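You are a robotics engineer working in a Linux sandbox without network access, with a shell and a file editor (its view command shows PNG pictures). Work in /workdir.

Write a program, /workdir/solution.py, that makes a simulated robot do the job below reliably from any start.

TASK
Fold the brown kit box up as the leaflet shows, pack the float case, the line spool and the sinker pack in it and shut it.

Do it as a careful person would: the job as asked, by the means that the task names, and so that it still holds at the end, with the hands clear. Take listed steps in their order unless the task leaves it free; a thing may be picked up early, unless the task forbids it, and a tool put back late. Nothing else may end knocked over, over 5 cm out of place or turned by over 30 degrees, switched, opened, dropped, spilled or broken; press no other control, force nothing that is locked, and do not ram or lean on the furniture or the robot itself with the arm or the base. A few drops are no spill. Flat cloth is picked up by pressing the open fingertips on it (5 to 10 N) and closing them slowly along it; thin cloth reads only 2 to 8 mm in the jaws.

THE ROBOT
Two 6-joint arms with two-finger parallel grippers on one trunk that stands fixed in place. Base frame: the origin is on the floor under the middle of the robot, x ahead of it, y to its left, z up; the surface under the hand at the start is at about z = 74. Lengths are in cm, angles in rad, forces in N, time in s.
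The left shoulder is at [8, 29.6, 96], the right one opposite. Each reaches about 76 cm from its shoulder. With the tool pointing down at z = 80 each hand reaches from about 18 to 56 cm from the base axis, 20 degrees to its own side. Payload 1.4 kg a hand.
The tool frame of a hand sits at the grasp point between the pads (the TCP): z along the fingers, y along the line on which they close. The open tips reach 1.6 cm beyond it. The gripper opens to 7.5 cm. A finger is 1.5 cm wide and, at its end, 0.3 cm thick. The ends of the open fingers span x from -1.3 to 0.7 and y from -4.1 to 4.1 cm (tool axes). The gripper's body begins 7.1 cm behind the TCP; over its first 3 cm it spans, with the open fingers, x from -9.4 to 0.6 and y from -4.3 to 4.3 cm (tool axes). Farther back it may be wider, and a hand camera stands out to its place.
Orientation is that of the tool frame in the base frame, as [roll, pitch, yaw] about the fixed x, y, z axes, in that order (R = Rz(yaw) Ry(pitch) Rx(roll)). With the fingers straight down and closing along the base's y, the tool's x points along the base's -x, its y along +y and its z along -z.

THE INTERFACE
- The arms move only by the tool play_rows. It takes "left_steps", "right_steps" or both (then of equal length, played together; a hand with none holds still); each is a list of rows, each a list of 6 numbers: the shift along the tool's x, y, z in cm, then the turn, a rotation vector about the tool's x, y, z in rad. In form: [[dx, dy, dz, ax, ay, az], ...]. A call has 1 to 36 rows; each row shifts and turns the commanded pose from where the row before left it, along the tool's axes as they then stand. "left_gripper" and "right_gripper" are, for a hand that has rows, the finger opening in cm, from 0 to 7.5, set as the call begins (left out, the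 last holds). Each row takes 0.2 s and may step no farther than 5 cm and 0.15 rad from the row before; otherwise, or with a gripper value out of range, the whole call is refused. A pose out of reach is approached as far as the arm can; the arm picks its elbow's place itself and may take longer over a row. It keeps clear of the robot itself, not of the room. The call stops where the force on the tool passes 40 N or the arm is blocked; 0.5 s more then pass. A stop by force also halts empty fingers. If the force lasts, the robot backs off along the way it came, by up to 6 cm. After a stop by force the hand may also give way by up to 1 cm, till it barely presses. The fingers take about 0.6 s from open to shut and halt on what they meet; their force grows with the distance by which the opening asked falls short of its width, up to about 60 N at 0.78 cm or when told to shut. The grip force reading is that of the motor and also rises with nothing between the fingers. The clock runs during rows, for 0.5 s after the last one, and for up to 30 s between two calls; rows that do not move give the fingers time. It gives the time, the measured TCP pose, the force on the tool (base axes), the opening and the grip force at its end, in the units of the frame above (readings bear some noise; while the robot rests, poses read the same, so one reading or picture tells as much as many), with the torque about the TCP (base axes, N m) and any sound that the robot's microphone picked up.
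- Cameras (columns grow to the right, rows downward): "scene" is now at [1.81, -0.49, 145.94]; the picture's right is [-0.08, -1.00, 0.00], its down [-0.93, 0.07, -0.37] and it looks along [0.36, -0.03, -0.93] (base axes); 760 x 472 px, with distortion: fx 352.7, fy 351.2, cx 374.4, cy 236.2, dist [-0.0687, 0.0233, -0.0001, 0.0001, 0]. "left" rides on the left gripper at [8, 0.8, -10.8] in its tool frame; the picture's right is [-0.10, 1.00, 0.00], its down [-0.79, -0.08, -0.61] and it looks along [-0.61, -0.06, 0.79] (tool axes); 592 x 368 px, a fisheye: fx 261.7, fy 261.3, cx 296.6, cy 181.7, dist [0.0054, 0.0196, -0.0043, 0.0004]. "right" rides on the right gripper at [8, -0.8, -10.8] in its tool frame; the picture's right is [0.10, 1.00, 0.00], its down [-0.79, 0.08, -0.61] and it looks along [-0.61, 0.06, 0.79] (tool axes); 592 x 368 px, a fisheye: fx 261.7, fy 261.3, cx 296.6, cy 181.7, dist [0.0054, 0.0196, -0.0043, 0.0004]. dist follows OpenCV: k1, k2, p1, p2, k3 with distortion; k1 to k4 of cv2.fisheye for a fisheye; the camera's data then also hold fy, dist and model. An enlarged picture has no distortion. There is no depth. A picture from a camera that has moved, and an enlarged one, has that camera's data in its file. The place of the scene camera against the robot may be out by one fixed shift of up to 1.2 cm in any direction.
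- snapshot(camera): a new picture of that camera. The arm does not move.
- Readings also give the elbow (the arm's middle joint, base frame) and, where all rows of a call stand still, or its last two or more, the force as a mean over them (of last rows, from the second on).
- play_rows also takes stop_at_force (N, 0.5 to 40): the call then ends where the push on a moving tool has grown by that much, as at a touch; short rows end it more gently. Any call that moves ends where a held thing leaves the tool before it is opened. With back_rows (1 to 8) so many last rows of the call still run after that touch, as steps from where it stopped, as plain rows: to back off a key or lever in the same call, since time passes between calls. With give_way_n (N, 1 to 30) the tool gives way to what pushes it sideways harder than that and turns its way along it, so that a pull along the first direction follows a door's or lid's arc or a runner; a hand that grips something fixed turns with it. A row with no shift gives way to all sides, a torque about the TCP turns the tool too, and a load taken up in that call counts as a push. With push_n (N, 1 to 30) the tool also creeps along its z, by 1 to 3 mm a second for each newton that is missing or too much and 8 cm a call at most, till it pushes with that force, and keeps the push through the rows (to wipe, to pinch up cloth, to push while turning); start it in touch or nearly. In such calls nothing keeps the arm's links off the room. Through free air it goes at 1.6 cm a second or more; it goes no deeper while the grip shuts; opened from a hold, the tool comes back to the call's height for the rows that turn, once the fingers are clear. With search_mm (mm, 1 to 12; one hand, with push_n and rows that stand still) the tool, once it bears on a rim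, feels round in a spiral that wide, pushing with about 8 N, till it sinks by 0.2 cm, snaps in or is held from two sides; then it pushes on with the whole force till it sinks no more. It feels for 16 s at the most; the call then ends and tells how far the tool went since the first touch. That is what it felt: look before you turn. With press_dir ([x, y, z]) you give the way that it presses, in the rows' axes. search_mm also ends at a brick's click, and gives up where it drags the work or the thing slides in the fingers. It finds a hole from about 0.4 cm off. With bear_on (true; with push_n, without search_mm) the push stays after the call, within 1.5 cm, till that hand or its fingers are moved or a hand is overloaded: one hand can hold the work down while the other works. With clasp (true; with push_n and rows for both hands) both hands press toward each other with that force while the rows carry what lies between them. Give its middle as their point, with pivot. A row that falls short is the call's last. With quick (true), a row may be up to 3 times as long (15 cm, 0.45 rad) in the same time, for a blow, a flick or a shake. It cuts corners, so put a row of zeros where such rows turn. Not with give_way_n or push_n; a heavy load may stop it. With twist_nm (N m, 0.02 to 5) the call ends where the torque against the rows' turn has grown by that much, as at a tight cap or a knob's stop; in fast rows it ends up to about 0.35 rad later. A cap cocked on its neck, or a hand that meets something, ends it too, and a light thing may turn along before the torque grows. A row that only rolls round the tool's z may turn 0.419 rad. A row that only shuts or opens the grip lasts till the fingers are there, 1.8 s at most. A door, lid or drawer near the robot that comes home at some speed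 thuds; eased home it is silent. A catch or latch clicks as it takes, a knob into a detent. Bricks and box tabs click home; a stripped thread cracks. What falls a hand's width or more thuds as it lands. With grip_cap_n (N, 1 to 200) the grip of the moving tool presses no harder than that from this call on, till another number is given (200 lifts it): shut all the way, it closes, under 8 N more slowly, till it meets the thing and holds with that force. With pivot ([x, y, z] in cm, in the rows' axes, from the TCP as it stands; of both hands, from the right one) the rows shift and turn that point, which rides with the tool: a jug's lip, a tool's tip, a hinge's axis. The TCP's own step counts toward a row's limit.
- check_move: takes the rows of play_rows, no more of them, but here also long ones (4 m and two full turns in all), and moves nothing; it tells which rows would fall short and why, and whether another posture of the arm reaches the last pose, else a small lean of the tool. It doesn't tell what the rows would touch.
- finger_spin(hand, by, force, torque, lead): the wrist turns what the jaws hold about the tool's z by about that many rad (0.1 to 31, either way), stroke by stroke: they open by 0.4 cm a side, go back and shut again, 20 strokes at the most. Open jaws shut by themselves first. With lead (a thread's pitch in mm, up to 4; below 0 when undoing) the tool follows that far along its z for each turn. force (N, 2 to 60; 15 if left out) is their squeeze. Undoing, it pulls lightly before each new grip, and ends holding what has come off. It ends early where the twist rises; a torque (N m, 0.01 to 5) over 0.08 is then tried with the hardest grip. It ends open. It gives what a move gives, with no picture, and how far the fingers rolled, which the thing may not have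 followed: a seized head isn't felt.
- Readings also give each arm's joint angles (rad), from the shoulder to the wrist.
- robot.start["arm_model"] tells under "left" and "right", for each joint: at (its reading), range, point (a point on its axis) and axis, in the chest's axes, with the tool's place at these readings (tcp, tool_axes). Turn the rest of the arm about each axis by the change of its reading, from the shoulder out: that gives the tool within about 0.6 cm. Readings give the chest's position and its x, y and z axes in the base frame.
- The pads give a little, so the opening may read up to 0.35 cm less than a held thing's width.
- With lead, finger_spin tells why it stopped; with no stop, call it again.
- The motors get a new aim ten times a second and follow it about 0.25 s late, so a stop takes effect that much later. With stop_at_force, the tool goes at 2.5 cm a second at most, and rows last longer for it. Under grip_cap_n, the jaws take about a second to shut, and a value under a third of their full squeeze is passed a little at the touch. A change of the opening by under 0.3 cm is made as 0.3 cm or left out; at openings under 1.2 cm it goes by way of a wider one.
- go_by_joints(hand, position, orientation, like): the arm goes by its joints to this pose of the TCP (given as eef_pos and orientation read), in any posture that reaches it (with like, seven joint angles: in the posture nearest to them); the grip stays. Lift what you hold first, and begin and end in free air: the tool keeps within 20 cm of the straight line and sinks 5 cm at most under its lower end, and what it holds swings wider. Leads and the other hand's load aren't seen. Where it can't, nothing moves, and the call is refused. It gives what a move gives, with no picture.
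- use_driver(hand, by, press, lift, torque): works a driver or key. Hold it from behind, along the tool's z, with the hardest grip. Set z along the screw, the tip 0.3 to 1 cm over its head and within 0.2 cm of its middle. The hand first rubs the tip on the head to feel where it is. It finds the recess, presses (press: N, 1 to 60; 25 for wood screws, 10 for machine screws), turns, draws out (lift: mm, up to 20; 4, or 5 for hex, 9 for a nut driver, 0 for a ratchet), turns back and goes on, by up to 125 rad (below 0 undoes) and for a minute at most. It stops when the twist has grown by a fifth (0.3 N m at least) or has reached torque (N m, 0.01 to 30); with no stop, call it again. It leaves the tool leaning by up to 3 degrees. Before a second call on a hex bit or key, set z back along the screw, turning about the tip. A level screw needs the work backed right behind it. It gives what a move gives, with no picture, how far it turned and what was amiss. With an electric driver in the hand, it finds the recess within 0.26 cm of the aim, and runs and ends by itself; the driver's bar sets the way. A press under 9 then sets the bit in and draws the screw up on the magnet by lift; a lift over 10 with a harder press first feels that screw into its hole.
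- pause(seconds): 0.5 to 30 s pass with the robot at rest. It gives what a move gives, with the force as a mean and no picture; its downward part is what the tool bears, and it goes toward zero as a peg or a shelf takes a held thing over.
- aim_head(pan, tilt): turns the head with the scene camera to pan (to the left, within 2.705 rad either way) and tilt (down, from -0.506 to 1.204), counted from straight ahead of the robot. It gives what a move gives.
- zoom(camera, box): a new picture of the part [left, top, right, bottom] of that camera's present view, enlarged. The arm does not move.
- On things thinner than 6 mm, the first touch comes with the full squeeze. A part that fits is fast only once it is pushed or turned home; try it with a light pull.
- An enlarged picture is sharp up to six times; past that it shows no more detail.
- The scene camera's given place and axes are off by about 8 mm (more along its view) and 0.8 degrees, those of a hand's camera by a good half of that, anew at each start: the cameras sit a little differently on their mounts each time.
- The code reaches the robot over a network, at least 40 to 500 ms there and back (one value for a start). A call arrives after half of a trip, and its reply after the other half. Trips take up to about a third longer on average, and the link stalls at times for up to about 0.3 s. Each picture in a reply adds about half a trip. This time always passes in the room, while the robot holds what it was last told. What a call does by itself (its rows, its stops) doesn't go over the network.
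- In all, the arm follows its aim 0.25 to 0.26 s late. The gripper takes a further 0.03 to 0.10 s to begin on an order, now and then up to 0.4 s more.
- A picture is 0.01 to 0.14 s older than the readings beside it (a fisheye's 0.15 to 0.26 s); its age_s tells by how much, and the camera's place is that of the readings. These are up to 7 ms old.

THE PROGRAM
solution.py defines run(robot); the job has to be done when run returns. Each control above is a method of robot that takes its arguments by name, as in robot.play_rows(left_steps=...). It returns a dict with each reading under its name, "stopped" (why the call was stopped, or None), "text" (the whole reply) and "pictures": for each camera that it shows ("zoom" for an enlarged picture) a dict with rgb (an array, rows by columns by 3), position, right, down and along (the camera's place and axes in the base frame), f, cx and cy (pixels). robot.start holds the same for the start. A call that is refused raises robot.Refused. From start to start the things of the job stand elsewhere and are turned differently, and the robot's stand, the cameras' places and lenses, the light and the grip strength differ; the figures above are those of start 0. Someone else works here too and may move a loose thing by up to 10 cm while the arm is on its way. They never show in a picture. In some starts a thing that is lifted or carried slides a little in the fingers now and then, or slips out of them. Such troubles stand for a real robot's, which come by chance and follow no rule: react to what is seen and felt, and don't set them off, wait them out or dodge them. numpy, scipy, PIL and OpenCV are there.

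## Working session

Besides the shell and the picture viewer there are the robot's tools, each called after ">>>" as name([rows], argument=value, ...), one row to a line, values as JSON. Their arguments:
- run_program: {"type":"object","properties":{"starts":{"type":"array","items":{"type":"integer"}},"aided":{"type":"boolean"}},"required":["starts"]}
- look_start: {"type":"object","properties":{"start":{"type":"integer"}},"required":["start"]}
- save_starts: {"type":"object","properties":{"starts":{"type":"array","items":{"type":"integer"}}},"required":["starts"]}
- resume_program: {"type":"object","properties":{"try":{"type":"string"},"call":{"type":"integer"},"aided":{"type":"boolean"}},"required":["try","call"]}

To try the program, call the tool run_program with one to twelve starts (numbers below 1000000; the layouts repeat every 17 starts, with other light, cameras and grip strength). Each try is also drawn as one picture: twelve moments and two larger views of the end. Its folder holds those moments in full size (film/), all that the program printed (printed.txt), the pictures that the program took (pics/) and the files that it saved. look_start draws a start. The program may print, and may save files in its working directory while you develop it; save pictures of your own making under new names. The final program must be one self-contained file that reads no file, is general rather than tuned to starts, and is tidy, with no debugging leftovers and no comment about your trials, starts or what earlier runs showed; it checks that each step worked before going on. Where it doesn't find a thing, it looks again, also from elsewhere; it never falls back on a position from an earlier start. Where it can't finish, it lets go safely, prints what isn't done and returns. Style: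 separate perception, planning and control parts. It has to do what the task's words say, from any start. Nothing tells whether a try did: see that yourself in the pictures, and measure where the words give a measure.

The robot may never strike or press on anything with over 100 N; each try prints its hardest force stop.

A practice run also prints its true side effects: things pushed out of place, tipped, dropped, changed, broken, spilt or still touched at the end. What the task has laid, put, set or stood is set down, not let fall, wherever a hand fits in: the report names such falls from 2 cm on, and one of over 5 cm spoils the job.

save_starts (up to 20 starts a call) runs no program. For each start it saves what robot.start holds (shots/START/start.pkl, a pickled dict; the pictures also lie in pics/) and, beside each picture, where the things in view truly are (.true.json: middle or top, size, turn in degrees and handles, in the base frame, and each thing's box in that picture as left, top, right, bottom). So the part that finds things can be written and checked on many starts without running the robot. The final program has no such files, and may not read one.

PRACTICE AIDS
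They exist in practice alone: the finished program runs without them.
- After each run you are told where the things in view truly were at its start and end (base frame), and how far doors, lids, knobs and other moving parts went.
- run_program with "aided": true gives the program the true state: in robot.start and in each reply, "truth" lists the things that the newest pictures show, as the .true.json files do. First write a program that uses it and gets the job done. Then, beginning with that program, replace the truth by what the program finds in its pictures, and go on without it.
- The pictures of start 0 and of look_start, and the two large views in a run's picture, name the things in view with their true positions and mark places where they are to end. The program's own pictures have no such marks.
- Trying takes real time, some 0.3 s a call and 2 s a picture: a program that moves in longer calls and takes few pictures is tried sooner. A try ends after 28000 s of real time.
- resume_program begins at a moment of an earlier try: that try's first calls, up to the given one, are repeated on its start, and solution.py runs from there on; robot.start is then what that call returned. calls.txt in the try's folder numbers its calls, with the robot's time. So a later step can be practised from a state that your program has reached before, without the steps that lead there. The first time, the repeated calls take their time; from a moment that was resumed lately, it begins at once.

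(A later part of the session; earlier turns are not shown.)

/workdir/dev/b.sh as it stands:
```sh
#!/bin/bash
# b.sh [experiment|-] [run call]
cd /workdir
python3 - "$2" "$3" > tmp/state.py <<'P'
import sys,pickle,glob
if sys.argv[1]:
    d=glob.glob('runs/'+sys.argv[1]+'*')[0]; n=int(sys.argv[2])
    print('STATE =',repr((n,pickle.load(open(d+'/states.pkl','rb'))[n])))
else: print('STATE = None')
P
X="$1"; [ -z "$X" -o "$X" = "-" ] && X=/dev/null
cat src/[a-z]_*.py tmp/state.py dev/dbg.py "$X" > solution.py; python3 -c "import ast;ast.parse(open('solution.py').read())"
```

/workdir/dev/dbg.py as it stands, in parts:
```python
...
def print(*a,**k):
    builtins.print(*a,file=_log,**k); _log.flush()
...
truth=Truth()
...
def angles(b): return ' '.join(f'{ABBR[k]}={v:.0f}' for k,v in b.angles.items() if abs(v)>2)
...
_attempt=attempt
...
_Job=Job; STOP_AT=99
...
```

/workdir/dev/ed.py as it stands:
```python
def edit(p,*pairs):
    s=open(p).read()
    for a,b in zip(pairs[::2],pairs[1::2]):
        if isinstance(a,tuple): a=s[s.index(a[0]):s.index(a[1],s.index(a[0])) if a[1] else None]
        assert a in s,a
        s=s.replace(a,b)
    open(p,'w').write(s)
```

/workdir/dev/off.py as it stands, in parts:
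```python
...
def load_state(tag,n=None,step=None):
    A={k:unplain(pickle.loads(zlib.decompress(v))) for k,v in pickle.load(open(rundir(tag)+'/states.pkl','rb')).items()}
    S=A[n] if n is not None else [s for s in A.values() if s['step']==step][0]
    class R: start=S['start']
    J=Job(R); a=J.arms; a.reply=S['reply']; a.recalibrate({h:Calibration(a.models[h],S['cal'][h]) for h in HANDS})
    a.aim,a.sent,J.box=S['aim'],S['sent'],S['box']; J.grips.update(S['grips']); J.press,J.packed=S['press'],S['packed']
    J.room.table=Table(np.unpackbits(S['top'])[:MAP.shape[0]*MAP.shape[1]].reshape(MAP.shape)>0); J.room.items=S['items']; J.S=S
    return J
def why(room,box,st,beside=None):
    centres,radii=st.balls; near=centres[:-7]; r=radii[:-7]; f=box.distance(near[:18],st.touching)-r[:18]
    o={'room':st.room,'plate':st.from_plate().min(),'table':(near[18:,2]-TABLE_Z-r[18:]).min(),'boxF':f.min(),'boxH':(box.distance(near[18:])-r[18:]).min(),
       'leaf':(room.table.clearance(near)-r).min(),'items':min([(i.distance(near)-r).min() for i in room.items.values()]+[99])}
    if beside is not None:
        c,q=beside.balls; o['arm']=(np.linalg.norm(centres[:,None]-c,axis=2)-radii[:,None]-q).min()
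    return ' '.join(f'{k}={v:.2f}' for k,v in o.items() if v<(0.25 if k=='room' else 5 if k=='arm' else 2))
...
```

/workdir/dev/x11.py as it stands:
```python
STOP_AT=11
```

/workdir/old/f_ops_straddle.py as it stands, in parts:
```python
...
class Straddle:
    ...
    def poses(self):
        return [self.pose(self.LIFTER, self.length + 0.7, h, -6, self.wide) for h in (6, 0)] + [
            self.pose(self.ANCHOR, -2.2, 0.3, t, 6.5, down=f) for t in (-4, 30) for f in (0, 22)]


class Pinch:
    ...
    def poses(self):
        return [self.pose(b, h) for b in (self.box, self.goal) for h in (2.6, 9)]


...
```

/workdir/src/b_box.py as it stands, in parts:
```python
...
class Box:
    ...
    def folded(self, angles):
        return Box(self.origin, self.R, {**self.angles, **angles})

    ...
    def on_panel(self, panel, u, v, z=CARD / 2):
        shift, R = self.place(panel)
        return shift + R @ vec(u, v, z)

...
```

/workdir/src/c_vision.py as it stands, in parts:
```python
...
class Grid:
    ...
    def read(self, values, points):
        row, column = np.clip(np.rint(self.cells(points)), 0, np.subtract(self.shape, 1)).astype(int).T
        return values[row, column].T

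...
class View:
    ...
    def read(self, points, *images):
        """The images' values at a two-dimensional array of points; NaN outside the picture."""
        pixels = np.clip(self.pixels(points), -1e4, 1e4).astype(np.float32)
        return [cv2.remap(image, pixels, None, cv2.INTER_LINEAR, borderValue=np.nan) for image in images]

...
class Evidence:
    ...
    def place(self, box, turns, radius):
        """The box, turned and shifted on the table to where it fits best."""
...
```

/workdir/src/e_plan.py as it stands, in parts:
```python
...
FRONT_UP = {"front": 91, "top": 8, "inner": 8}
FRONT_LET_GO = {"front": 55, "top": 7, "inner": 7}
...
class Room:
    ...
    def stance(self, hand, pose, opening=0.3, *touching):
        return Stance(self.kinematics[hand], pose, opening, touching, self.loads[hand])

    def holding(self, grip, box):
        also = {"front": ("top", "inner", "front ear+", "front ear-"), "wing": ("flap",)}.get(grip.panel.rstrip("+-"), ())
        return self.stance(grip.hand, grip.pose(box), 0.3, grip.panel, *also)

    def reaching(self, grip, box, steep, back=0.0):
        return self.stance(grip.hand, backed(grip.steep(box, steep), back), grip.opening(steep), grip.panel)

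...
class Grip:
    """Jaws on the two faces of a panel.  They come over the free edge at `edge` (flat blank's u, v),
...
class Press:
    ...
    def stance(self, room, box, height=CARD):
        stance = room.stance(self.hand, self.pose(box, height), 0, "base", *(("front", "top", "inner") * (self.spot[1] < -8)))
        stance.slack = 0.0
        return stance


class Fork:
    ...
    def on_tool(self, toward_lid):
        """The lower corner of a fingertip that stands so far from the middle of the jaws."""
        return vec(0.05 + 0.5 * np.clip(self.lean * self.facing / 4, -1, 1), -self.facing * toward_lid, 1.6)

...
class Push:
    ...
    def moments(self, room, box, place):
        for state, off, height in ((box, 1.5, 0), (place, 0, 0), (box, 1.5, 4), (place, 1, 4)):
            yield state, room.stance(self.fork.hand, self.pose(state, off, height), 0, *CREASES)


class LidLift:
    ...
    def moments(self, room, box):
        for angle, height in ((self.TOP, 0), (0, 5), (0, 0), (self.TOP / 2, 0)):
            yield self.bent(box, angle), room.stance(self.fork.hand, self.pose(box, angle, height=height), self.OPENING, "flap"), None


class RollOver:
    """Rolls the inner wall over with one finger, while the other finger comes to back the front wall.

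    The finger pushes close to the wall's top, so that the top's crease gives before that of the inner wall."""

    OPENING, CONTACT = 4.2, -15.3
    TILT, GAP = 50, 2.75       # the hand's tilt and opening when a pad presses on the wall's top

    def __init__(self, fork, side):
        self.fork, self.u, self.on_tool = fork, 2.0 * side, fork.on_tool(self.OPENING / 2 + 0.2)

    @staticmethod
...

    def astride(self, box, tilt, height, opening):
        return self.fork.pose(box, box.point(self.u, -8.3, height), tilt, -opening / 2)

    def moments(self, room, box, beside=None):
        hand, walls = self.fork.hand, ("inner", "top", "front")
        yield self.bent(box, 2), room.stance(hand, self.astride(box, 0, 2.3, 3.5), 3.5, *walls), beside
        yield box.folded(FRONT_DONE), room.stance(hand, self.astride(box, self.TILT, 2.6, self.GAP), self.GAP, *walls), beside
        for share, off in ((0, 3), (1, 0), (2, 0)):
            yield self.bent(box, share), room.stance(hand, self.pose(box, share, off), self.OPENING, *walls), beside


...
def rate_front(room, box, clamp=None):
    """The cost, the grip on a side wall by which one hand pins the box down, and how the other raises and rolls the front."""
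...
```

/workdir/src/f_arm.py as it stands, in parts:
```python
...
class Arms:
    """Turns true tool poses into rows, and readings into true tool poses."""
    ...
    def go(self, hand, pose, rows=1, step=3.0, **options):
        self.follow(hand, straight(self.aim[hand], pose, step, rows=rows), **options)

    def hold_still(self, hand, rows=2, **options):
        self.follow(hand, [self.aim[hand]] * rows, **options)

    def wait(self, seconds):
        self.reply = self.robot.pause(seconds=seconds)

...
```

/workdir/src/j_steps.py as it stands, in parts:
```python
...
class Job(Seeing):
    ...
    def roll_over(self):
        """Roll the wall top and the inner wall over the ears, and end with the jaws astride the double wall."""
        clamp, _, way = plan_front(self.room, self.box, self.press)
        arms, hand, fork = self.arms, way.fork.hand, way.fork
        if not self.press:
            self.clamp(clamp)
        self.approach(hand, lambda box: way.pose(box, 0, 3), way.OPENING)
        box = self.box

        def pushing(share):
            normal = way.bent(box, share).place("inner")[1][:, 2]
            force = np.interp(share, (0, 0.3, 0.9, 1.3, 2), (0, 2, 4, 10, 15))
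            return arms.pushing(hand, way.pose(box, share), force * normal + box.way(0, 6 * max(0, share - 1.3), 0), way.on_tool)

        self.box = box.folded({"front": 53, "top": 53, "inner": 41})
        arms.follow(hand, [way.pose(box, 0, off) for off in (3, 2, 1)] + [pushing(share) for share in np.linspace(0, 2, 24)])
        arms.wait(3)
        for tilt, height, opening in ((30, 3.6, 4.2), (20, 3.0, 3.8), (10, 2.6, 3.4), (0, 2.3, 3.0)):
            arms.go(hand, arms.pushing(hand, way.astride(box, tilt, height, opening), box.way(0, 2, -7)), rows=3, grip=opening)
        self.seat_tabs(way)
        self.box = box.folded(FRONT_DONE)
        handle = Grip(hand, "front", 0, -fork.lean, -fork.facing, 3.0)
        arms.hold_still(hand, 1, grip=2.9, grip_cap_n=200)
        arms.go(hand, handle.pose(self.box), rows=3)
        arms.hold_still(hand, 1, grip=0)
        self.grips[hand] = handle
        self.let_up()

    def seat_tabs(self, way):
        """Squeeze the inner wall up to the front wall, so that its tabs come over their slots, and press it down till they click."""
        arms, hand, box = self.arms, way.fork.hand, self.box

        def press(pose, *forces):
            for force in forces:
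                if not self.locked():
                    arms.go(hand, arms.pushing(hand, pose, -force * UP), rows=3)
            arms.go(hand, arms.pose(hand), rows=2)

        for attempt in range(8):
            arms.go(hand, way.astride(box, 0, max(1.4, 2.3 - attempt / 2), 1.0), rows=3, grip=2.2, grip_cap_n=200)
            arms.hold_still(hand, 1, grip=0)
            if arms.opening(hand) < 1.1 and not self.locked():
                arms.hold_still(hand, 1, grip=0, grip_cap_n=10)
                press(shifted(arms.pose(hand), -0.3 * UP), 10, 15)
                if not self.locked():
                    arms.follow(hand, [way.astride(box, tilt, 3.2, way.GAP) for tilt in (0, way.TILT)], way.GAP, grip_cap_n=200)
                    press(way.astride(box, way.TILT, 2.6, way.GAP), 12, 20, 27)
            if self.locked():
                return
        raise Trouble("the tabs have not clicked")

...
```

```bash
cd /workdir; cat > dev/t42.py <<'E'
exec(open('/workdir/dev/off.py').read())
J=load_state('058_start12',165); room,box=J.room,J.box
c,cl,grip,way=rate_front(room,box); print(c,cl,grip,way.fork)
raised=box.folded(FRONT_LET_GO)
for v in (0,2.5):
  for lean in (15,30,45):
    for facing in (1,-1):
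        g=Grip('right','side+',-v,-lean,facing); up=box.folded({'side+':92}); st=room.holding(g,up)
        m=next(way.moments(room,raised)); b2=box.folded(FRONT_UP)
        print(v,lean,facing,why(room,m[0],st,m[1]),'|',why(room,b2,st,room.holding(grip,b2)),'|',why(room,box,room.reaching(g,up,0)))
E
python3 dev/t42.py; dev/b.sh dev/x11.py 058_start12 165
```

```text
1.3885348206955546 right side+ along -2.5 lean -45 facing -1 left inner along 0 lean 0 facing -1 left fork lean 10 facing 1.0
0 15 1 room=-0.30 boxF=1.67 arm=-0.41 | room=-0.30 boxF=1.67 arm=-0.51 | room=-0.30 boxF=1.22
0 15 -1 boxF=1.15 arm=-1.31 | boxF=1.20 arm=-2.09 | 
0 30 1 room=-0.25 boxF=0.48 boxH=1.66 arm=3.03 | room=-0.25 boxF=0.48 boxH=1.66 arm=-0.13 | room=-0.25 boxF=0.53 boxH=1.66
0 30 -1 boxF=1.65 arm=0.13 | arm=0.57 | 
0 45 1 room=-0.25 boxF=0.55 boxH=0.80 | room=-0.25 boxF=0.55 boxH=0.80 arm=3.29 | room=-0.25 boxF=0.50 boxH=0.80
0 45 -1 boxF=1.95 arm=2.66 | arm=3.41 | 
2.5 15 1 room=-0.23 boxF=0.02 arm=1.67 | room=-0.23 boxF=0.02 arm=-0.32 | room=-0.23 boxF=-0.32
2.5 15 -1 arm=-0.31 | arm=0.33 | 
2.5 30 1 room=-0.16 boxF=-0.30 arm=4.74 | room=-0.16 boxF=-0.30 arm=1.94 | room=-0.16 boxF=-0.23
2.5 30 -1 arm=1.86 | arm=2.53 | 
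2.5 45 1 room=-0.14 boxF=-0.13 | room=-0.14 boxF=-0.13 | room=-0.14 boxF=-0.06
2.5 45 -1 boxF=1.27 arm=4.98 | boxF=1.27 | boxF=1.16
```

>>> resume_program(try="058_start12", call=165, aided=true)

```text
start 12: the program ran to its end; ended at 704 s after 211 calls; force stops 0; side effects: kit box front is still touched; kit box inner is still touched; picture: runs/060_start12/film.png
truly, at the start (base frame, cm): brown kit box middle [34.9, -3.6, 74.1], turned 180.0 degrees; float case middle [29.1, 26.4, 74.9], turned -36.0 degrees; brown kit box inside top [34.9, -3.8, 74.3], turned 180.0 degrees; line spool middle [47.8, 24.2, 74.8], turned -56.0 degrees; sinker pack middle [33.8, -42.4, 74.9], turned -78.0 degrees; brown kit box inner wall middle [35.0, 12.9, 74.1], turned to -0.0 degrees (shut 90.0, open 0.0); brown kit box wall top middle [35.0, 10.0, 74.1], turned to -0.0 degrees (shut 90.0, open 0.0); brown kit box front wall middle [34.9, 7.1, 74.1], turned to -0.0 degrees (shut 90.0, open 0.0); brown kit box right front ear middle [23.7, 7.2, 74.1], turned to -0.0 degrees (shut 90.0, open 0.0); brown kit box right back ear middle [23.7, -14.2, 74.1], turned to 0.0 degrees (shut 90.0, open 0.0); brown kit box right side middle [23.7, -3.6, 74.1], turned to 0.0 degrees (shut 90.0, open 0.0); brown kit box left front ear middle [46.1, 7.1, 74.1], turned to -0.0 degrees (shut 90.0, open 0.0); brown kit box back wall middle [34.9, -14.3, 74.1], turned to -0.0 degrees (shut 90.0, open 0.0); brown kit box right lid wing middle [24.7, -24.8, 74.1], turned to 0.0 degrees (shut 90.0, open 0.0); brown kit box left side middle [46.1, -3.6, 74.1], turned to 0.0 degrees (shut 90.0, open 0.0); brown kit box lid middle [34.9, -24.5, 74.1], turned to 0.0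 degrees (shut 90.0, open 0.0)
truly, at the end (base frame, cm): brown kit box middle [36.0, -2.9, 74.2], turned 178.0 degrees; float case middle [29.1, 26.4, 74.9], turned -36.0 degrees; brown kit box inside top [36.0, -3.0, 74.4], turned 178.0 degrees; line spool middle [47.8, 24.2, 74.8], turned -56.0 degrees; sinker pack middle [33.8, -42.4, 74.9], turned -78.0 degrees; brown kit box wall top middle [36.2, 5.0, 79.3], turned to 81.4 degrees (shut 90.0, open 0.0); brown kit box inner wall middle [36.2, 4.7, 76.9], turned to 99.1 degrees (shut 90.0, open 0.0); brown kit box front wall middle [36.2, 5.3, 76.7], turned to 89.9 degrees (shut 90.0, open 0.0); brown kit box right front ear middle [30.6, 5.2, 76.7], turned to 89.6 degrees (shut 90.0, open 0.0); brown kit box right back ear middle [30.0, -10.4, 76.7], turned to 91.9 degrees (shut 90.0, open 0.0); brown kit box left front ear middle [42.0, 4.8, 76.8], turned to 89.6 degrees (shut 90.0, open 0.0); brown kit box right side middle [27.4, -2.6, 76.8], turned to 91.4 degrees (shut 90.0, open 0.0); brown kit box left side middle [44.7, -3.1, 76.8], turned to 88.8 degrees (shut 90.0, open 0.0); brown kit box back wall middle [35.6, -13.6, 74.2], turned to -1.1 degrees (shut 90.0, open 0.0); brown kit box right lid wing middle [25.1, -23.6, 76.1], turned to 1.2 degrees (shut 90.0, open 0.0); brown kit box left back ear middle [41.6, -10.8, 76.8], turned to 91.5 degrees (shut 90.0, open 0.0)
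truly, parts that move: brown kit box inner wall turns from 90 (shut) to 0 (open) degrees: -0 at the start, -0.1 to 108.4 on the way, 99.1 at the end; brown kit box wall top turns from 90 (shut) to 0 (open) degrees: -0 at the start, -0.1 to 97.5 on the way, 81.4 at the end; brown kit box front wall turns from 90 (shut) to 0 (open) degrees: -0 at the start, -1.1 to 91.6 on the way, 89.9 at the end; brown kit box right front ear turns from 90 (shut) to 0 (open) degrees: -0 at the start, -6.3 to 143.5 on the way, 89.6 at the end; brown kit box right back ear turns from 90 (shut) to 0 (open) degrees: 0 at the start, -6.5 to 155.5 on the way, 91.9 at the end; brown kit box right side turns from 90 (shut) to 0 (open) degrees: 0 at the start, 0 to 138.9 on the way, 91.4 at the end; brown kit box left front ear turns from 90 (shut) to 0 (open) degrees: -0 at the start, -11.1 to 143.3 on the way, 89.6 at the end; brown kit box back wall turns from 90 (shut) to 0 (open) degrees: -0 at the start, -2.3 to 3.6 on the way, -1.1 at the end
```

```bash
cd /workdir; awk '/^== 9 /{p=1} p' runs/060*/log.txt | sed -n '11,60p' | cut -c1-150
```

```text
  #178 375s l2[0.1 -16.1 2.8] F[-1 -1 -0] w0.2/51 r2[-5.2 7.6 3.7] F[-2 -2 -1] w0.2/51 F=11 T=12 I=12 s-=83 B[36.0 -1.4]180
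  #179 376s r1[-5.1 7.5 3.7] F[-1 -0 -0] w4.0/0  B[36.0 -1.5]180
  #180 378s r3[-3.5 7.5 7.8] F[1 1 0] w4.0/0 
  #181 384s r27[9.8 5.4 5.7] F[1 -1 -0] w4.0/0 
 look #184 mis0 err [-0.0 -0.1 0.1][0 -0 0]  | prior [-0.2 0.0 -0.0][0 -0 0] 
  #185 387s r5[9.5 2.5 2.9] F[-1 -1 -1] w4.0/0 
  #186 389s r4[9.4 2.4 3.0] F[0 -1 -0] w0.2/51  B[36.1 -1.5]180
  #187 390s r1[9.4 2.4 3.0] F[0 -0 -1] w0.2/52 
  #188 392s r5[8.9 2.9 2.6] F[-1 0 -20] w0.2/51 s+=91 B[36.0 -1.5]179
  #189 396s l16[0.2 -7.7 8.4] F[-2 3 2] w0.2/51 F=86 T=10 I=10 fe+=90 fe-=89
  #191 406s l8[0.0 -12.4 7.5] F[2 -2 1] w0.2/51 F=57 T=5 I=6 fe-=85
  #192 407s l1[0.0 -12.6 7.4] F[0 0 -0] w4.0/0 F=49 T=1 I=1 fe+=88
  #193 409s l3[0.3 -14.3 11.6] F[0 -0 1] w4.0/0 F=48
 look #195 mis0 err [-0.1 0.0 -0.0][0 -0 0] fe+-4 | prior [-0.0 -0.2 0.0][0 0 0] fe+-4
== 10 lock the inner wall #195 409s (36.1,-1.5,180) F=48 T=1 I=1 L=14 fl=20 s+=91 w+=1 fe+=88 be+=92 s-=82 fe-=85 be-=92 B[36.0 -1.5]179
  #196 412s l7[2.1 -17.0 1.7] F[-1 0 -1] w4.3/0 
 look #198 mis0 err [0.0 -0.1 -0.0][0 -0 0] fe+-4 | prior [-0.1 0.0 0.0][0 0 0] fe+-4
  #199 419s l27[2.3 -10.1 4.1] F[1 9 -21] w4.3/1 F=91 T=6 fe+=115 s-=82 fe-=98 B[36.0 -1.6]180
  #201 424s l3[2.3 -9.7 4.5] F[-0 16 -15] w4.2/0 T=11 fe+=117 fe-=99 B[36.0 -1.6]179
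  #202 426s l3[2.3 -9.6 4.8] F[-1 15 -20] w3.8/0 
  #203 427s l3[2.9 -10.0 2.3] F[-1 9 -8] w3.3/0 I=6 fe+=111 fe-=96 B[36.0 -1.7]179
  #204 428s l3[2.9 -10.3 2.6] F[-0 10 -13] w2.9/0 T=19 I=8 fe+=112 fe-=98
  #205 430s l3[2.6 -10.0 2.6] F[1 3 -2] w2.2/0 T=17 fe+=105 fe-=95
  #206 431s l1[2.6 -9.6 2.6] F[-0 0 -0] w0.0/40 F=90 T=10 I=5 fe+=99 fe-=91
  #207 432s l1[2.6 -9.6 2.6] F[-1 1 0] w0.0/39 
  #208 433s l3[2.2 -9.6 2.1] F[-3 1 -10] w0.0/39 F=88 T=16 I=10 fe+=90 fe-=89
  #209 435s l3[2.1 -9.5 2.0] F[-1 -1 -16] w0.0/40 
  #210 436s l2[2.2 -9.5 2.3] F[-0 0 -2] w0.0/39 F=90 T=12 I=7 fe-=91
  #211 438s l8[2.5 -9.2 2.8] F[-1 3 1] w2.8/0 T=6 I=1 fe+=93
  #212 440s l3[2.9 -10.3 0.7] F[-0 6 -10] w2.7/0 F=69 fe-=85
  #213 441s l3[3.0 -10.4 0.5] F[0 4 -16] w2.7/0 fe+=89
  #214 442s l3[3.0 -10.5 0.4] F[-0 1 -24] w2.6/0 F=66
  #215 444s l3[2.8 -10.4 0.8] F[1 -0 -2] w2.8/0 F=69
  #216 446s l6[2.9 -10.4 1.9] F[1 5 -2] w2.1/0 F=91 T=16 I=9 fe+=90 fe-=92
  #217 447s l1[2.8 -10.0 1.8] F[-0 3 -1] w0.0/39 I=11
  #218 448s l1[2.8 -10.0 1.8] F[-1 3 -1] w0.0/39 
  #219 450s l3[2.3 -10.7 0.2] F[-0 1 -3] w0.0/39 T=20 I=12
  #220 451s l3[2.4 -11.0 -0.4] F[-0 1 -8] w0.0/39 T=21 I=11
  #221 452s l2[2.4 -11.6 -0.2] F[1 1 -1] w0.0/39 T=17 I=8
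  #222 455s l9[2.6 -9.2 2.9] F[1 4 2] w2.8/0 T=8 I=1 fe-=91 B[36.0 -1.8]179
  #223 456s l3[2.8 -10.2 0.7] F[-0 5 -9] w2.7/0 F=72 fe-=86
  #224 458s l3[2.8 -10.3 0.5] F[1 3 -16] w2.7/0 F=71
  #225 459s l3[2.9 -10.3 0.4] F[1 2 -23] w2.6/0 F=70
  #226 460s l3[2.8 -10.1 0.8] F[-2 1 -4] w2.7/0 F=72
  #227 462s l6[2.8 -10.6 1.5] F[-3 6 -3] w2.2/0 F=91 T=19 I=8 s-=81 fe-=92
  #228 464s l1[2.7 -9.9 1.4] F[0 2 -1] w0.0/39 T=20 I=11
  #229 465s l1[2.7 -9.9 1.4] F[0 2 -2] w0.0/40 
  #230 466s l3[2.5 -10.4 -0.1] F[1 1 -4] w0.0/40 T=25 I=12
  #231 467s l3[2.6 -10.7 -0.5] F[-2 2 -9] w0.0/39 T=26 fe-=93
  #232 469s l2[2.7 -11.0 -0.1] F[1 0 -1] w0.0/40 T=21 I=8
```

```bash
cd /workdir; cat > tmp/e.py <<'E'
exec(open('dev/ed.py').read())
edit('src/e_plan.py',
('    The finger pushes close to','    def astride'),'''    The finger slides down toward the wall's top on the way, so that the top's crease gives before that of the inner wall."""

    OPENING = 4.2
    TILT, GAP = 50, 2.75       # the hand's tilt and opening when a pad presses on the wall's top
    STAGES = {"front": (90, 90, 90, 90), "top": (5, 30, 55, 90), "inner": (5, 15, 20, 28)}

    def __init__(self, fork, side):
        self.fork, self.u, self.on_tool = fork, 2.0 * side, fork.on_tool(self.OPENING / 2 + 0.2)

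    @classmethod
    def bent(cls, box, stage):
        """From the box as it stands (0), by the upright front wall (1), to the inner wall that slopes inward (4)."""
        return box.folded({name: np.interp(stage, range(5), (box.angles[name], *angles)) for name, angles in cls.STAGES.items()})

    def pose(self, box, stage, off=0.0):
        point = self.bent(box, stage).on_panel("inner", self.u, np.interp(stage, (2, 3), (-17.0, -15.3)), -off)
        return self.fork.pose(box, point, np.interp(stage, (1, 4), (45, 30)), self.OPENING / 2 + 0.2)

    def force(self, box, stage):
        normal = self.bent(box, stage).place("inner")[1][:, 2]
        return np.interp(stage, range(5), (0.5, 4, 8.5, 14, 15)) * normal + box.way(0, np.interp(stage, (2, 3, 4), (0, 2, 5)), 0)

''',
'yield self.bent(box, 2), room','yield self.bent(box, 4), room',
'''        for share, off in ((0, 3), (1, 0), (2, 0)):
            yield self.bent(box, share), room.stance(hand, self.pose(box, share, off)''','''        for stage, off in ((0, 3), (1, 0), (4, 0)):
            yield self.bent(box, stage), room.stance(hand, self.pose(box, stage, off)''')
edit('src/j_steps.py',
('''
        def pushing(share):''','        arms.wait(3)'),'''        self.box = box.folded({"front": 53, "top": 53, "inner": 41})
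        arms.follow(hand, [way.pose(box, 0, off) for off in (3, 2, 1)]
                    + [arms.pushing(hand, way.pose(box, stage), way.force(box, stage), way.on_tool) for stage in np.linspace(0, 4, 33)])
''')
E
python3 tmp/e.py; cat > dev/x12.py <<'E'
STOP_AT=11
_follow_=Arms.follow
def follow(A,hand,poses,*a,**k):
    if len(poses)==36:
        for i,j in zip((0,12,16,20,24,28,32),(12,16,20,24,28,32,36)): _follow_(A,hand,poses[i:j],*a,**k)
    else: _follow_(A,hand,poses,*a,**k)
Arms.follow=follow
_seat=_Job.seat_tabs
def seat(J,way):
    if truth.box.angles['top']+truth.box.angles['inner']<90: raise SystemError('low')
    _seat(J,way)
_Job.seat_tabs=seat
_attempt.__defaults__=(1,)
E
dev/b.sh dev/x12.py 060_start12 195
```

```text
(no output)
```

>>> resume_program(try="060_start12", call=195, aided=true)

```text
start 12: the program ran to its end; ended at 476 s after 39 calls; force stops 0; side effects: none; picture: runs/061_start12/film.png
truly, at the start (base frame, cm): brown kit box middle [34.9, -3.6, 74.1], turned 180.0 degrees; float case middle [29.1, 26.4, 74.9], turned -36.0 degrees; brown kit box inside top [34.9, -3.8, 74.3], turned 180.0 degrees; line spool middle [47.8, 24.2, 74.8], turned -56.0 degrees; sinker pack middle [33.8, -42.4, 74.9], turned -78.0 degrees; brown kit box inner wall middle [35.0, 12.9, 74.1], turned to -0.0 degrees (shut 90.0, open 0.0); brown kit box wall top middle [35.0, 10.0, 74.1], turned to -0.0 degrees (shut 90.0, open 0.0); brown kit box front wall middle [34.9, 7.1, 74.1], turned to -0.0 degrees (shut 90.0, open 0.0); brown kit box right front ear middle [23.7, 7.2, 74.1], turned to -0.0 degrees (shut 90.0, open 0.0); brown kit box right back ear middle [23.7, -14.2, 74.1], turned to 0.0 degrees (shut 90.0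, open 0.0); brown kit box right side middle [23.7, -3.6, 74.1], turned to 0.0 degrees (shut 90.0, open 0.0); brown kit box left front ear middle [46.1, 7.1, 74.1], turned to -0.0 degrees (shut 90.0, open 0.0); brown kit box back wall middle [34.9, -14.3, 74.1], turned to -0.0 degrees (shut 90.0, open 0.0); brown kit box right lid wing middle [24.7, -24.8, 74.1], turned to 0.0 degrees (shut 90.0, open 0.0); brown kit box left side middle [46.1, -3.6, 74.1], turned to 0.0 degrees (shut 90.0, open 0.0); brown kit box lid middle [34.9, -24.5, 74.1], turned to 0.0 degrees (shut 90.0, open 0.0)
truly, at the end (base frame, cm): brown kit box middle [36.1, -1.6, 74.2], turned 179.0 degrees; float case middle [29.1, 26.4, 74.9], turned -36.0 degrees; brown kit box inside top [36.1, -1.8, 74.3], turned 179.0 degrees; line spool middle [47.8, 24.2, 74.8], turned -56.0 degrees; sinker pack middle [33.8, -42.4, 74.9], turned -78.0 degrees; brown kit box lid flap middle [35.8, -31.5, 79.0], turned to 20.2 degrees (shut 90.0, open 0.0); brown kit box right lid wing middle [25.7, -22.5, 76.1], turned to 1.3 degrees (shut 90.0, open 0.0); brown kit box lid middle [35.9, -22.3, 76.0], turned to 14.0 degrees (shut 90.0, open 0.0); brown kit box left lid wing middle [46.0, -22.7, 76.1], turned to -0.0 degrees (shut 90.0, open 0.0); brown kit box right back ear middle [29.8, -9.3, 77.1], turned to 91.9 degrees (shut 90.0, open 0.0); brown kit box wall top middle [36.2, 9.6, 78.5], turned to 56.7 degrees (shut 90.0, open 0.0); brown kit box back wall middle [36.0, -12.3, 74.2], turned to -0.1 degrees (shut 90.0, open 0.0); brown kit box inner wall middle [36.2, 7.1, 79.6], turned to 53.9 degrees (shut 90.0, open 0.0); brown kit box right front ear middle [30.1, 6.6, 77.1], turned to 84.8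 degrees (shut 90.0, open 0.0); brown kit box front wall middle [36.2, 8.2, 76.2], turned to 51.7 degrees (shut 90.0, open 0.0); brown kit box left back ear middle [42.1, -9.4, 77.0], turned to 91.6 degrees (shut 90.0, open 0.0)
truly, parts that move: brown kit box inner wall turns from 90 (shut) to 0 (open) degrees: -0 at the start, -0 to 99.7 on the way, 53.9 at the end; brown kit box wall top turns from 90 (shut) to 0 (open) degrees: -0 at the start, -0 to 97.6 on the way, 56.7 at the end; brown kit box front wall turns from 90 (shut) to 0 (open) degrees: -0 at the start, -0 to 90.6 on the way, 51.7 at the end; brown kit box right front ear turns from 90 (shut) to 0 (open) degrees: -0 at the start, -0 to 90.5 on the way, 84.8 at the end; brown kit box right back ear turns from 90 (shut) to 0 (open) degrees: 0 at the start, 0 to 92.2 on the way, 91.9 at the end; brown kit box right side turns from 90 (shut) to 0 (open) degrees: 0 at the start, 0 to 91.7 on the way, 82.4 at the end; brown kit box left front ear turns from 90 (shut) to 0 (open) degrees: -0 at the start, -0 to 96.2 on the way, 84.6 at the end; brown kit box back wall turns from 90 (shut) to 0 (open) degrees: -0 at the start, -1.2 to 0.4 on the way, -0.1 at the end
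```

```bash
cd /workdir; head -30 runs/061*/log.txt | cut -c1-130
```

```text
== 10 lock the inner wall #196 0s (36.1,-1.5,180) F=48 T=1 I=1 L=14 fl=20 s+=91 w+=1 fe+=88 be+=92 s-=82 fe-=85 be-=92 B[36.0 -1.5
  #197 413s l8[2.0 -18.1 3.1] F[-0 -0 -0] w4.3/0 
 look #199 mis0 err [0.0 -0.0 -0.0][0 -0 0] fe+-4 | prior [-0.1 0.0 0.0][0 0 0] fe+-4
  #200 417s l12[1.9 -9.0 7.7] F[-2 2 -1] w4.3/0 F=90 T=6 I=4 fe+=90 fe-=90
  #201 418s l4[2.0 -8.1 7.0] F[-0 3 -1] w4.3/0 T=14 I=11 fe-=91
  #202 420s l4[2.0 -7.2 6.4] F[0 3 -5] w4.3/0 T=30 I=13 fe-=93 B[36.0 -1.6]180
  #203 422s l4[2.0 -6.8 5.3] F[-1 0 -5] w4.3/1 T=48 fe-=96
  #204 423s l4[2.0 -7.8 3.7] F[0 -1 -5] w4.3/2 F=84 T=82 s-=87 fe-=90 B[36.0 -1.6]179
  #205 425s l4[2.0 -8.0 3.4] F[1 -2 -10] w4.1/4 F=82 T=93 s-=90 B[36.0 -1.6]180
  #206 427s l4[1.9 -8.1 3.3] F[1 -3 -12] w4.2/4 I=14 B[36.0 -1.5]180
  #208 432s l3[2.1 -6.7 4.0] F[-0 1 -1] w4.1/1 F=85 T=90 I=6 s-=89
  #209 433s l3[2.1 -6.6 3.5] F[-2 2 -5] w3.8/0 F=86 T=94 I=13 s-=90
  #210 435s l3[2.1 -6.6 2.9] F[-2 3 -5] w3.5/2 F=88 T=98 I=27
  #211 436s l3[2.0 -6.7 2.2] F[-2 2 -7] w3.0/2 I=45
  #212 438s l3[2.0 -7.5 2.2] F[1 -2 -1] w2.3/1 I=57 B[36.0 -1.6]179
  #213 439s l1[1.9 -7.6 2.2] F[-0 1 0] w1.7/51 F=89 T=91 I=71
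  #214 440s l3[1.8 -7.3 2.2] F[0 -0 -4] w2.2/1 I=63
  #215 442s l1[1.9 -7.5 2.2] F[-1 2 -3] w1.6/51 T=88 I=76 s-=89
  #216 443s l3[1.8 -7.3 2.0] F[-0 -1 -3] w2.2/1 T=89 I=67
  #217 445s l1[1.9 -7.5 2.0] F[-0 2 -5] w1.7/50 T=86 I=78 B[36.1 -1.6]179
  #218 447s l3[1.9 -7.2 2.1] F[-0 0 -1] w2.2/2 T=83 I=73
  #219 448s l1[2.0 -7.4 2.1] F[-1 3 0] w1.5/50 T=82 I=85
  #220 450s l3[1.9 -7.2 2.1] F[-1 1 -0] w2.2/2 T=80 I=76
  #221 451s l1[1.9 -7.5 2.1] F[-0 3 0] w1.4/51 I=89
  #222 453s l3[1.9 -7.3 2.2] F[0 -0 -1] w2.0/2 I=80
  #223 454s l1[1.9 -7.4 2.2] F[-1 2 -1] w1.4/52 T=78 I=90
  #224 455s l3[1.8 -7.3 2.3] F[0 0 -0] w2.2/1 I=77
  #225 457s l1[1.9 -7.5 2.3] F[-0 2 -1] w1.4/48 T=77 I=92
  #226 459s l3[1.9 -7.2 2.3] F[1 0 -1] w2.2/1 F=88 T=76 I=79
  #227 460s l1[1.9 -7.6 2.3] F[-2 4 -1] w1.2/47 F=90 T=72 I=100
```

```bash
cd /workdir; cat > tmp/e.py <<'E'
exec(open('dev/ed.py').read())
edit('src/j_steps.py',
'(10, 2.6, 3.4), (0, 2.3, 3.0)):','(10, 2.3, 3.4), (0, 1.2, 3.2)):',
'''        for attempt in range(8):
            arms.go(hand, way.astride(box, 0, max(1.4, 2.3 - attempt / 2), 1.0), rows=3, grip=2.2, grip_cap_n=200)
            arms.hold_still(hand, 1, grip=0)
''','''        for _ in range(16):
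            arms.go(hand, way.astride(box, 0, 1.4, 1.0), rows=3, grip=2.2, grip_cap_n=200)
            arms.hold_still(hand, 1, grip=0)
''')
E
python3 tmp/e.py; dev/b.sh dev/x12.py 060_start12 195
```

```text
(no output)
```

>>> resume_program(try="060_start12", call=195, aided=true)

```text
start 12: the program ran to its end; ended at 456 s after 30 calls; force stops 0; side effects: kit box front is still touched; kit box inner is still touched; picture: runs/062_start12/film.png
truly, at the start (base frame, cm): brown kit box middle [34.9, -3.6, 74.1], turned 180.0 degrees; float case middle [29.1, 26.4, 74.9], turned -36.0 degrees; brown kit box inside top [34.9, -3.8, 74.3], turned 180.0 degrees; line spool middle [47.8, 24.2, 74.8], turned -56.0 degrees; sinker pack middle [33.8, -42.4, 74.9], turned -78.0 degrees; brown kit box inner wall middle [35.0, 12.9, 74.1], turned to -0.0 degrees (shut 90.0, open 0.0); brown kit box wall top middle [35.0, 10.0, 74.1], turned to -0.0 degrees (shut 90.0, open 0.0); brown kit box front wall middle [34.9, 7.1, 74.1], turned to -0.0 degrees (shut 90.0, open 0.0); brown kit box right front ear middle [23.7, 7.2, 74.1], turned to -0.0 degrees (shut 90.0, open 0.0); brown kit box right back ear middle [23.7, -14.2, 74.1], turned to 0.0 degrees (shut 90.0, open 0.0); brown kit box right side middle [23.7, -3.6, 74.1], turned to 0.0 degrees (shut 90.0, open 0.0); brown kit box left front ear middle [46.1, 7.1, 74.1], turned to -0.0 degrees (shut 90.0, open 0.0); brown kit box back wall middle [34.9, -14.3, 74.1], turned to -0.0 degrees (shut 90.0, open 0.0); brown kit box right lid wing middle [24.7, -24.8, 74.1], turned to 0.0 degrees (shut 90.0, open 0.0); brown kit box left side middle [46.1, -3.6, 74.1], turned to 0.0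 degrees (shut 90.0, open 0.0); brown kit box lid middle [34.9, -24.5, 74.1], turned to 0.0 degrees (shut 90.0, open 0.0)
truly, at the end (base frame, cm): brown kit box middle [36.0, -1.6, 74.2], turned 180.0 degrees; float case middle [29.1, 26.4, 74.9], turned -36.0 degrees; brown kit box inside top [36.0, -1.8, 74.3], turned 180.0 degrees; line spool middle [47.8, 24.2, 74.8], turned -56.0 degrees; sinker pack middle [33.8, -42.4, 74.9], turned -78.0 degrees; brown kit box wall top middle [36.1, 6.2, 79.3], turned to 81.2 degrees (shut 90.0, open 0.0); brown kit box inner wall middle [36.1, 5.9, 76.8], turned to 99.2 degrees (shut 90.0, open 0.0); brown kit box front wall middle [36.1, 6.6, 76.7], turned to 89.8 degrees (shut 90.0, open 0.0); brown kit box right back ear middle [30.2, -9.3, 76.7], turned to 91.9 degrees (shut 90.0, open 0.0); brown kit box left front ear middle [41.9, 6.2, 76.8], turned to 89.6 degrees (shut 90.0, open 0.0); brown kit box right front ear middle [30.4, 6.3, 76.6], turned to 89.6 degrees (shut 90.0, open 0.0); brown kit box right side middle [27.4, -1.5, 76.8], turned to 91.5 degrees (shut 90.0, open 0.0); brown kit box left side middle [44.7, -1.7, 76.7], turned to 88.8 degrees (shut 90.0, open 0.0); brown kit box back wall middle [35.9, -12.3, 74.2], turned to -0.5 degrees (shut 90.0, open 0.0); brown kit box right lid wing middle [25.7, -22.5, 76.1], turned to 1.3 degrees (shut 90.0, open 0.0); brown kit box left back ear middle [41.8, -9.4, 76.8], turned to 91.6 degrees (shut 90.0, open 0.0)
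truly, parts that move: brown kit box inner wall turns from 90 (shut) to 0 (open) degrees: -0 at the start, -0 to 110.1 on the way, 99.2 at the end; brown kit box wall top turns from 90 (shut) to 0 (open) degrees: -0 at the start, -0 to 97.4 on the way, 81.2 at the end; brown kit box front wall turns from 90 (shut) to 0 (open) degrees: -0 at the start, -0 to 90.6 on the way, 89.8 at the end; brown kit box right front ear turns from 90 (shut) to 0 (open) degrees: -0 at the start, -0 to 90.3 on the way, 89.6 at the end; brown kit box right back ear turns from 90 (shut) to 0 (open) degrees: 0 at the start, 0 to 92 on the way, 91.9 at the end; brown kit box right side turns from 90 (shut) to 0 (open) degrees: 0 at the start, 0 to 91.7 on the way, 91.5 at the end; brown kit box left front ear turns from 90 (shut) to 0 (open) degrees: -0 at the start, -0 to 96 on the way, 89.6 at the end; brown kit box back wall turns from 90 (shut) to 0 (open) degrees: -0 at the start, -0.5 to 0.5 on the way, -0.5 at the end
```

```bash
cd /workdir; sed -n 11,60p runs/062*/log.txt | cut -c1-100
```

```text
  #208 432s l3[2.2 -6.7 3.9] F[-0 2 -2] w4.1/0 F=84 T=91 I=6 s-=89 fe-=90 B[36.0 -1.5]179
  #209 433s l3[2.1 -6.6 3.5] F[-1 1 -7] w3.8/1 F=86 T=94 I=14 s-=90 B[36.0 -1.5]180
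  #210 435s l3[2.1 -6.7 2.9] F[-1 2 -5] w3.4/1 F=87 T=90 I=36
  #211 436s l3[2.1 -6.6 1.3] F[1 -1 -0] w3.2/3 F=88 T=97 I=50 B[36.0 -1.3]179/1
!! 211 stopped in row 3 (left hand): the held thing left the tool; the commanded pose is now the mea
  #212 438s r4[9.1 3.0 2.5] F[-1 2 -18] w0.2/51 I=49 B[36.0 -1.5]180
  #213 439s l1[1.9 -6.6 0.5] F[-1 2 -6] w3.2/3 I=56
  #214 440s l3[1.8 -7.3 0.6] F[1 -2 4] w2.4/13 T=93 I=68
  #215 442s l1[2.0 -7.8 0.7] F[-0 0 3] w0.8/43 F=90 T=70 I=110 s-=88
  #216 444s l1[2.0 -7.8 0.7] F[-0 -0 3] w0.9/13 
  #217 445s l3[1.9 -7.8 0.5] F[-0 -1 -10] w0.9/13 T=76 I=104
  #218 447s l3[1.9 -7.8 -0.2] F[1 1 -15] w0.9/10 T=81 I=99 heard: click, click
  #219 448s l2[1.9 -7.7 -0.1] F[0 2 -1] w0.9/10 
  #220 449s l1[1.9 -7.8 -0.1] F[-0 1 -1] w2.9/0 I=98
  #221 451s l3[-0.1 -7.7 2.1] F[-1 -0 -0] w2.9/0 
  #222 452s l1[-0.2 -7.8 2.1] F[-1 0 1] w0.9/51 I=99
  #223 454s r3[8.6 2.4 3.1] F[-1 1 1] w0.2/51  B[36.0 -1.6]180
  #224 455s r1[8.9 2.7 2.9] F[1 1 0] w4.0/0 
  #225 456s r3[9.4 6.8 5.7] F[0 1 1] w4.0/0  B[36.0 -1.6]179
== 11 fold the back wall #225 456s (36.0,-1.5,180) F=90 T=81 I=99 L=14 fl=20 s+=92 w+=1 fe+=90 be+=9
Traceback (most recent call last):
File "solution.py", line 2571, in run
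File "solution.py", line 2427, in run
File "solution.py", line 2556, in attempt
SystemError: stop

END 225 456s cpu 1 F=90 T=81 I=99 L=14 fl=20 s+=92 w+=1 fe+=90 be+=92 s-=89 fe-=90 be-=92 B[36.0 -1.
```

```bash
cd /workdir; N=$(grep '^== 9 ' runs/054_start15/log.txt | grep -o '#[0-9]*' | tr -d '#'); echo $N; sed -i 's/^    if len(poses)==36:/    if len(poses)==36 and 0:/' dev/x12.py; dev/b.sh dev/x12.py 054_start15 $N
```

```text
165
```

>>> resume_program(try="054_start15", call=165, aided=true)

```text
start 15: the program ran to its end; ended at 432 s after 54 calls; force stops 0; side effects: kit box front is still touched; kit box inner is still touched; picture: runs/063_start15/film.png
truly, at the start (base frame, cm): brown kit box middle [45.2, -8.1, 74.1], turned -11.0 degrees; float case middle [40.7, 35.2, 74.9], turned -9.0 degrees; brown kit box inside top [45.3, -8.0, 74.3], turned -11.0 degrees; line spool middle [57.0, 37.2, 74.8], turned -108.0 degrees; sinker pack middle [45.0, -32.9, 74.9], turned -81.0 degrees; brown kit box left side middle [34.2, -6.0, 74.1], turned to -0.0 degrees (shut 90.0, open 0.0); brown kit box left lid wing middle [39.3, 14.7, 74.1], turned to 0.0 degrees (shut 90.0, open 0.0); brown kit box left front ear middle [32.2, -16.6, 74.1], turned to -0.0 degrees (shut 90.0, open 0.0); brown kit box left back ear middle [36.3, 4.5, 74.1], turned to 0.0 degrees (shut 90.0, open 0.0); brown kit box lid middle [49.2, 12.4, 74.1], turned to 0.0 degrees (shut 90.0, open 0.0); brown kit box front wall middle [43.2, -18.7, 74.1], turned to -0.0 degrees (shut 90.0, open 0.0); brown kit box lid flap middle [51.0, 22.0, 74.1], turned to 0.0 degrees (shut 90.0, open 0.0); brown kit box wall top middle [42.7, -21.5, 74.1], turned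 to -0.0 degrees (shut 90.0, open 0.0); brown kit box back wall middle [47.3, 2.4, 74.1], turned to -0.0 degrees (shut 90.0, open 0.0); brown kit box inner wall middle [42.1, -24.3, 74.1], turned to -0.0 degrees (shut 90.0, open 0.0); brown kit box right side middle [56.2, -10.3, 74.1], turned to -0.0 degrees (shut 90.0, open 0.0)
truly, at the end (base frame, cm): brown kit box middle [39.4, -3.0, 74.2], turned 0.0 degrees; float case middle [40.7, 35.2, 74.9], turned -9.0 degrees; brown kit box inside top [39.4, -2.9, 74.3], turned 0.0 degrees; line spool middle [57.0, 37.2, 74.8], turned -108.0 degrees; sinker pack middle [45.0, -32.9, 74.9], turned -81.0 degrees; brown kit box inner wall middle [39.4, -10.6, 76.9], turned to 99.9 degrees (shut 90.0, open 0.0); brown kit box wall top middle [39.4, -10.9, 79.3], turned to 80.6 degrees (shut 90.0, open 0.0); brown kit box front wall middle [39.4, -11.2, 76.7], turned to 89.7 degrees (shut 90.0, open 0.0); brown kit box left front ear middle [33.8, -10.9, 76.6], turned to 89.6 degrees (shut 90.0, open 0.0); brown kit box left back ear middle [33.7, 4.7, 76.6], turned to 91.5 degrees (shut 90.0, open 0.0); brown kit box right front ear middle [45.2, -10.9, 76.8], turned to 89.6 degrees (shut 90.0, open 0.0); brown kit box left side middle [30.9, -3.0, 76.7], turned to 91.5 degrees (shut 90.0, open 0.0); brown kit box right side middle [48.1, -3.0, 76.7], turned to 88.7 degrees (shut 90.0, open 0.0); brown kit box back wall middle [39.4, 7.7, 74.2], turned to -0.1 degrees (shut 90.0, open 0.0); brown kit box left lid wing middle [29.3, 18.0, 76.0], turned to 1.3 degrees (shut 90.0, open 0.0); brown kit box right back ear middle [45.3, 4.7, 76.8], turned to 91.8 degrees (shut 90.0, open 0.0)
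truly, parts that move: brown kit box left side turns from 90 (shut) to 0 (open) degrees: -0 at the start, -0 to 139 on the way, 91.5 at the end; brown kit box left lid wing turns from 90 (shut) to 0 (open) degrees: 0 at the start, 0 to 10.8 on the way, 1.3 at the end; brown kit box left front ear turns from 90 (shut) to 0 (open) degrees: -0 at the start, -6.4 to 143.6 on the way, 89.6 at the end; brown kit box left back ear turns from 90 (shut) to 0 (open) degrees: 0 at the start, -6.6 to 155.1 on the way, 91.5 at the end; brown kit box lid turns from 90 (shut) to 0 (open) degrees: 0 at the start, 0 to 49.4 on the way, 13.1 at the end; brown kit box front wall turns from 90 (shut) to 0 (open) degrees: -0 at the start, -0.4 to 90.2 on the way, 89.7 at the end; brown kit box lid flap turns from 90 (shut) to 0 (open) degrees: 0 at the start, 0 to 39.5 on the way, 20.2 at the end; brown kit box wall top turns from 90 (shut) to 0 (open) degrees: -0 at the start, -0.1 to 83.9 on the way, 80.6 at the end
```

```bash
cd /workdir; sed -n 14,60p runs/063*/log.txt | cut -c1-110
```

```text
  #181 365s l29[-10.2 5.2 5.5] F[-2 -0 -0] w4.0/0 
 look #184 mis0 err [0.1 -0.1 0.0][-0 -0 0]  | prior [-0.2 -0.1 -0.1][0 -0 0] fl+4
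  #185 368s l5[-8.8 2.5 3.0] F[0 -1 0] w4.0/0 
  #186 370s l4[-9.0 2.4 3.0] F[-0 -1 -1] w0.2/58 s-=81 B[39.6 -3.3]0/1
  #187 371s l1[-9.0 2.4 3.0] F[0 -1 0] w0.2/59 
  #188 372s l5[-8.9 2.8 2.5] F[2 0 -17] w0.2/58 F=12 s-=91 B[39.4 -3.1]0
  #189 376s r16[-0.2 -7.6 8.5] F[1 1 1] w0.2/58 F=87 T=10 I=10 fe+=89 fe-=90
  #191 386s r8[0.1 -12.2 7.7] F[-1 -2 4] w0.2/58 F=59 T=5 I=5 fe+=85
  #192 388s r1[-0.0 -12.3 7.7] F[-1 0 -0] w4.0/0 F=52 T=2 I=2 fe-=89
  #193 389s r4[-0.1 -14.1 12.1] F[1 -0 0] w4.0/0 F=49
 look #195 mis0 err [0.1 0.0 -0.0][0 -0 0] fe--4 | prior [0.2 -0.3 0.0][0 0 0] fe--4
== 10 lock the inner wall #195 389s (39.5,-3.1,0) F=49 T=1 I=1 L=13 fl=20 s+=83 fe+=85 be+=92 s-=92 w-=1 fe-=8
  #196 392s r7[-1.7 -18.2 3.5] F[-1 1 -0] w4.3/0 
 look #198 mis0 err [0.0 0.1 -0.0][0 0 0] fl+5 fe--4 | prior [0.1 -0.0 0.0][0 0 0] fe--4
  #199 401s r36[-2.1 -7.8 3.1] F[0 -5 -9] w4.2/5 F=82 T=83 I=34 s+=90 fe+=89
  #201 406s r3[-2.2 -6.7 3.6] F[-1 2 -3] w4.1/0 I=27
  #202 407s r3[-2.2 -6.8 3.4] F[1 1 -6] w3.7/1 F=84 I=36
  #203 409s r3[-2.2 -6.6 2.1] F[-0 2 -3] w3.4/0 F=87 T=80 I=61 fe-=90
  #204 410s r3[-2.1 -6.7 1.2] F[1 3 -5] w3.1/2 F=88 T=79 I=74
  #205 412s r3[-2.1 -7.6 1.4] F[1 -1 1] w2.1/1 F=89 T=80 I=84 s+=88
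  #206 413s r1[-2.1 -8.0 1.4] F[2 0 0] w0.8/58 F=90 T=71 I=109 B[39.4 -3.0]0
  #207 414s r1[-2.1 -7.8 1.3] F[-0 -0 -1] w0.9/11 
  #208 415s r3[-2.1 -7.9 1.2] F[-1 1 -11] w0.9/12 
  #209 417s r3[-2.1 -8.0 1.0] F[0 -0 -14] w0.9/13 T=73 I=108
  #210 418s r2[-2.1 -7.9 1.3] F[-0 -2 -0] w0.9/12 
  #211 420s r8[-2.0 -7.6 4.3] F[-0 0 -0] w2.7/0 I=106
  #212 422s r3[-2.2 -7.9 3.3] F[0 -1 -12] w2.8/4 T=80 I=99 heard: click, click
  #213 423s r2[-2.2 -7.7 3.7] F[-1 -0 0] w2.7/0 
  #214 424s r1[-2.2 -7.9 3.7] F[-1 -0 0] w3.0/0 
  #215 427s r8[-0.0 -7.9 2.2] F[1 1 -0] w3.0/0 
  #216 428s r1[-0.0 -7.9 2.3] F[1 1 -0] w0.9/58 I=100 B[39.4 -3.1]0
  #217 429s l3[-8.3 2.5 3.1] F[0 1 2] w0.2/58  B[39.4 -3.1]360
  #218 430s l1[-8.4 2.8 3.0] F[-0 0 2] w4.0/0  B[39.4 -3.0]360
  #219 432s l4[-8.3 5.9 6.5] F[-0 1 0] w4.0/0  B[39.4 -3.0]0
== 11 fold the back wall #219 432s (39.4,-3.0,0) F=90 T=81 I=100 L=13 fl=20 s+=89 fe+=90 be+=92 s-=92 w-=1 fe-
Traceback (most recent call last):
File "solution.py", line 2571, in run
File "solution.py", line 2427, in run
File "solution.py", line 2556, in attempt
SystemError: stop

END 219 432s cpu 2 F=90 T=81 I=100 L=13 fl=20 s+=89 fe+=90 be+=92 s-=92 w-=1 fe-=90 be-=92 B[39.4 -3.0]0
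```

```bash
cd /workdir; sed -i 's/"top": (5, 30, 55, 90), "inner": (5, 15, 20, 28)/"top": (5, 30, 55, 92), "inner": (5, 15, 20, 31)/' src/e_plan.py; dev/b.sh -
```

```text
(no output)
```

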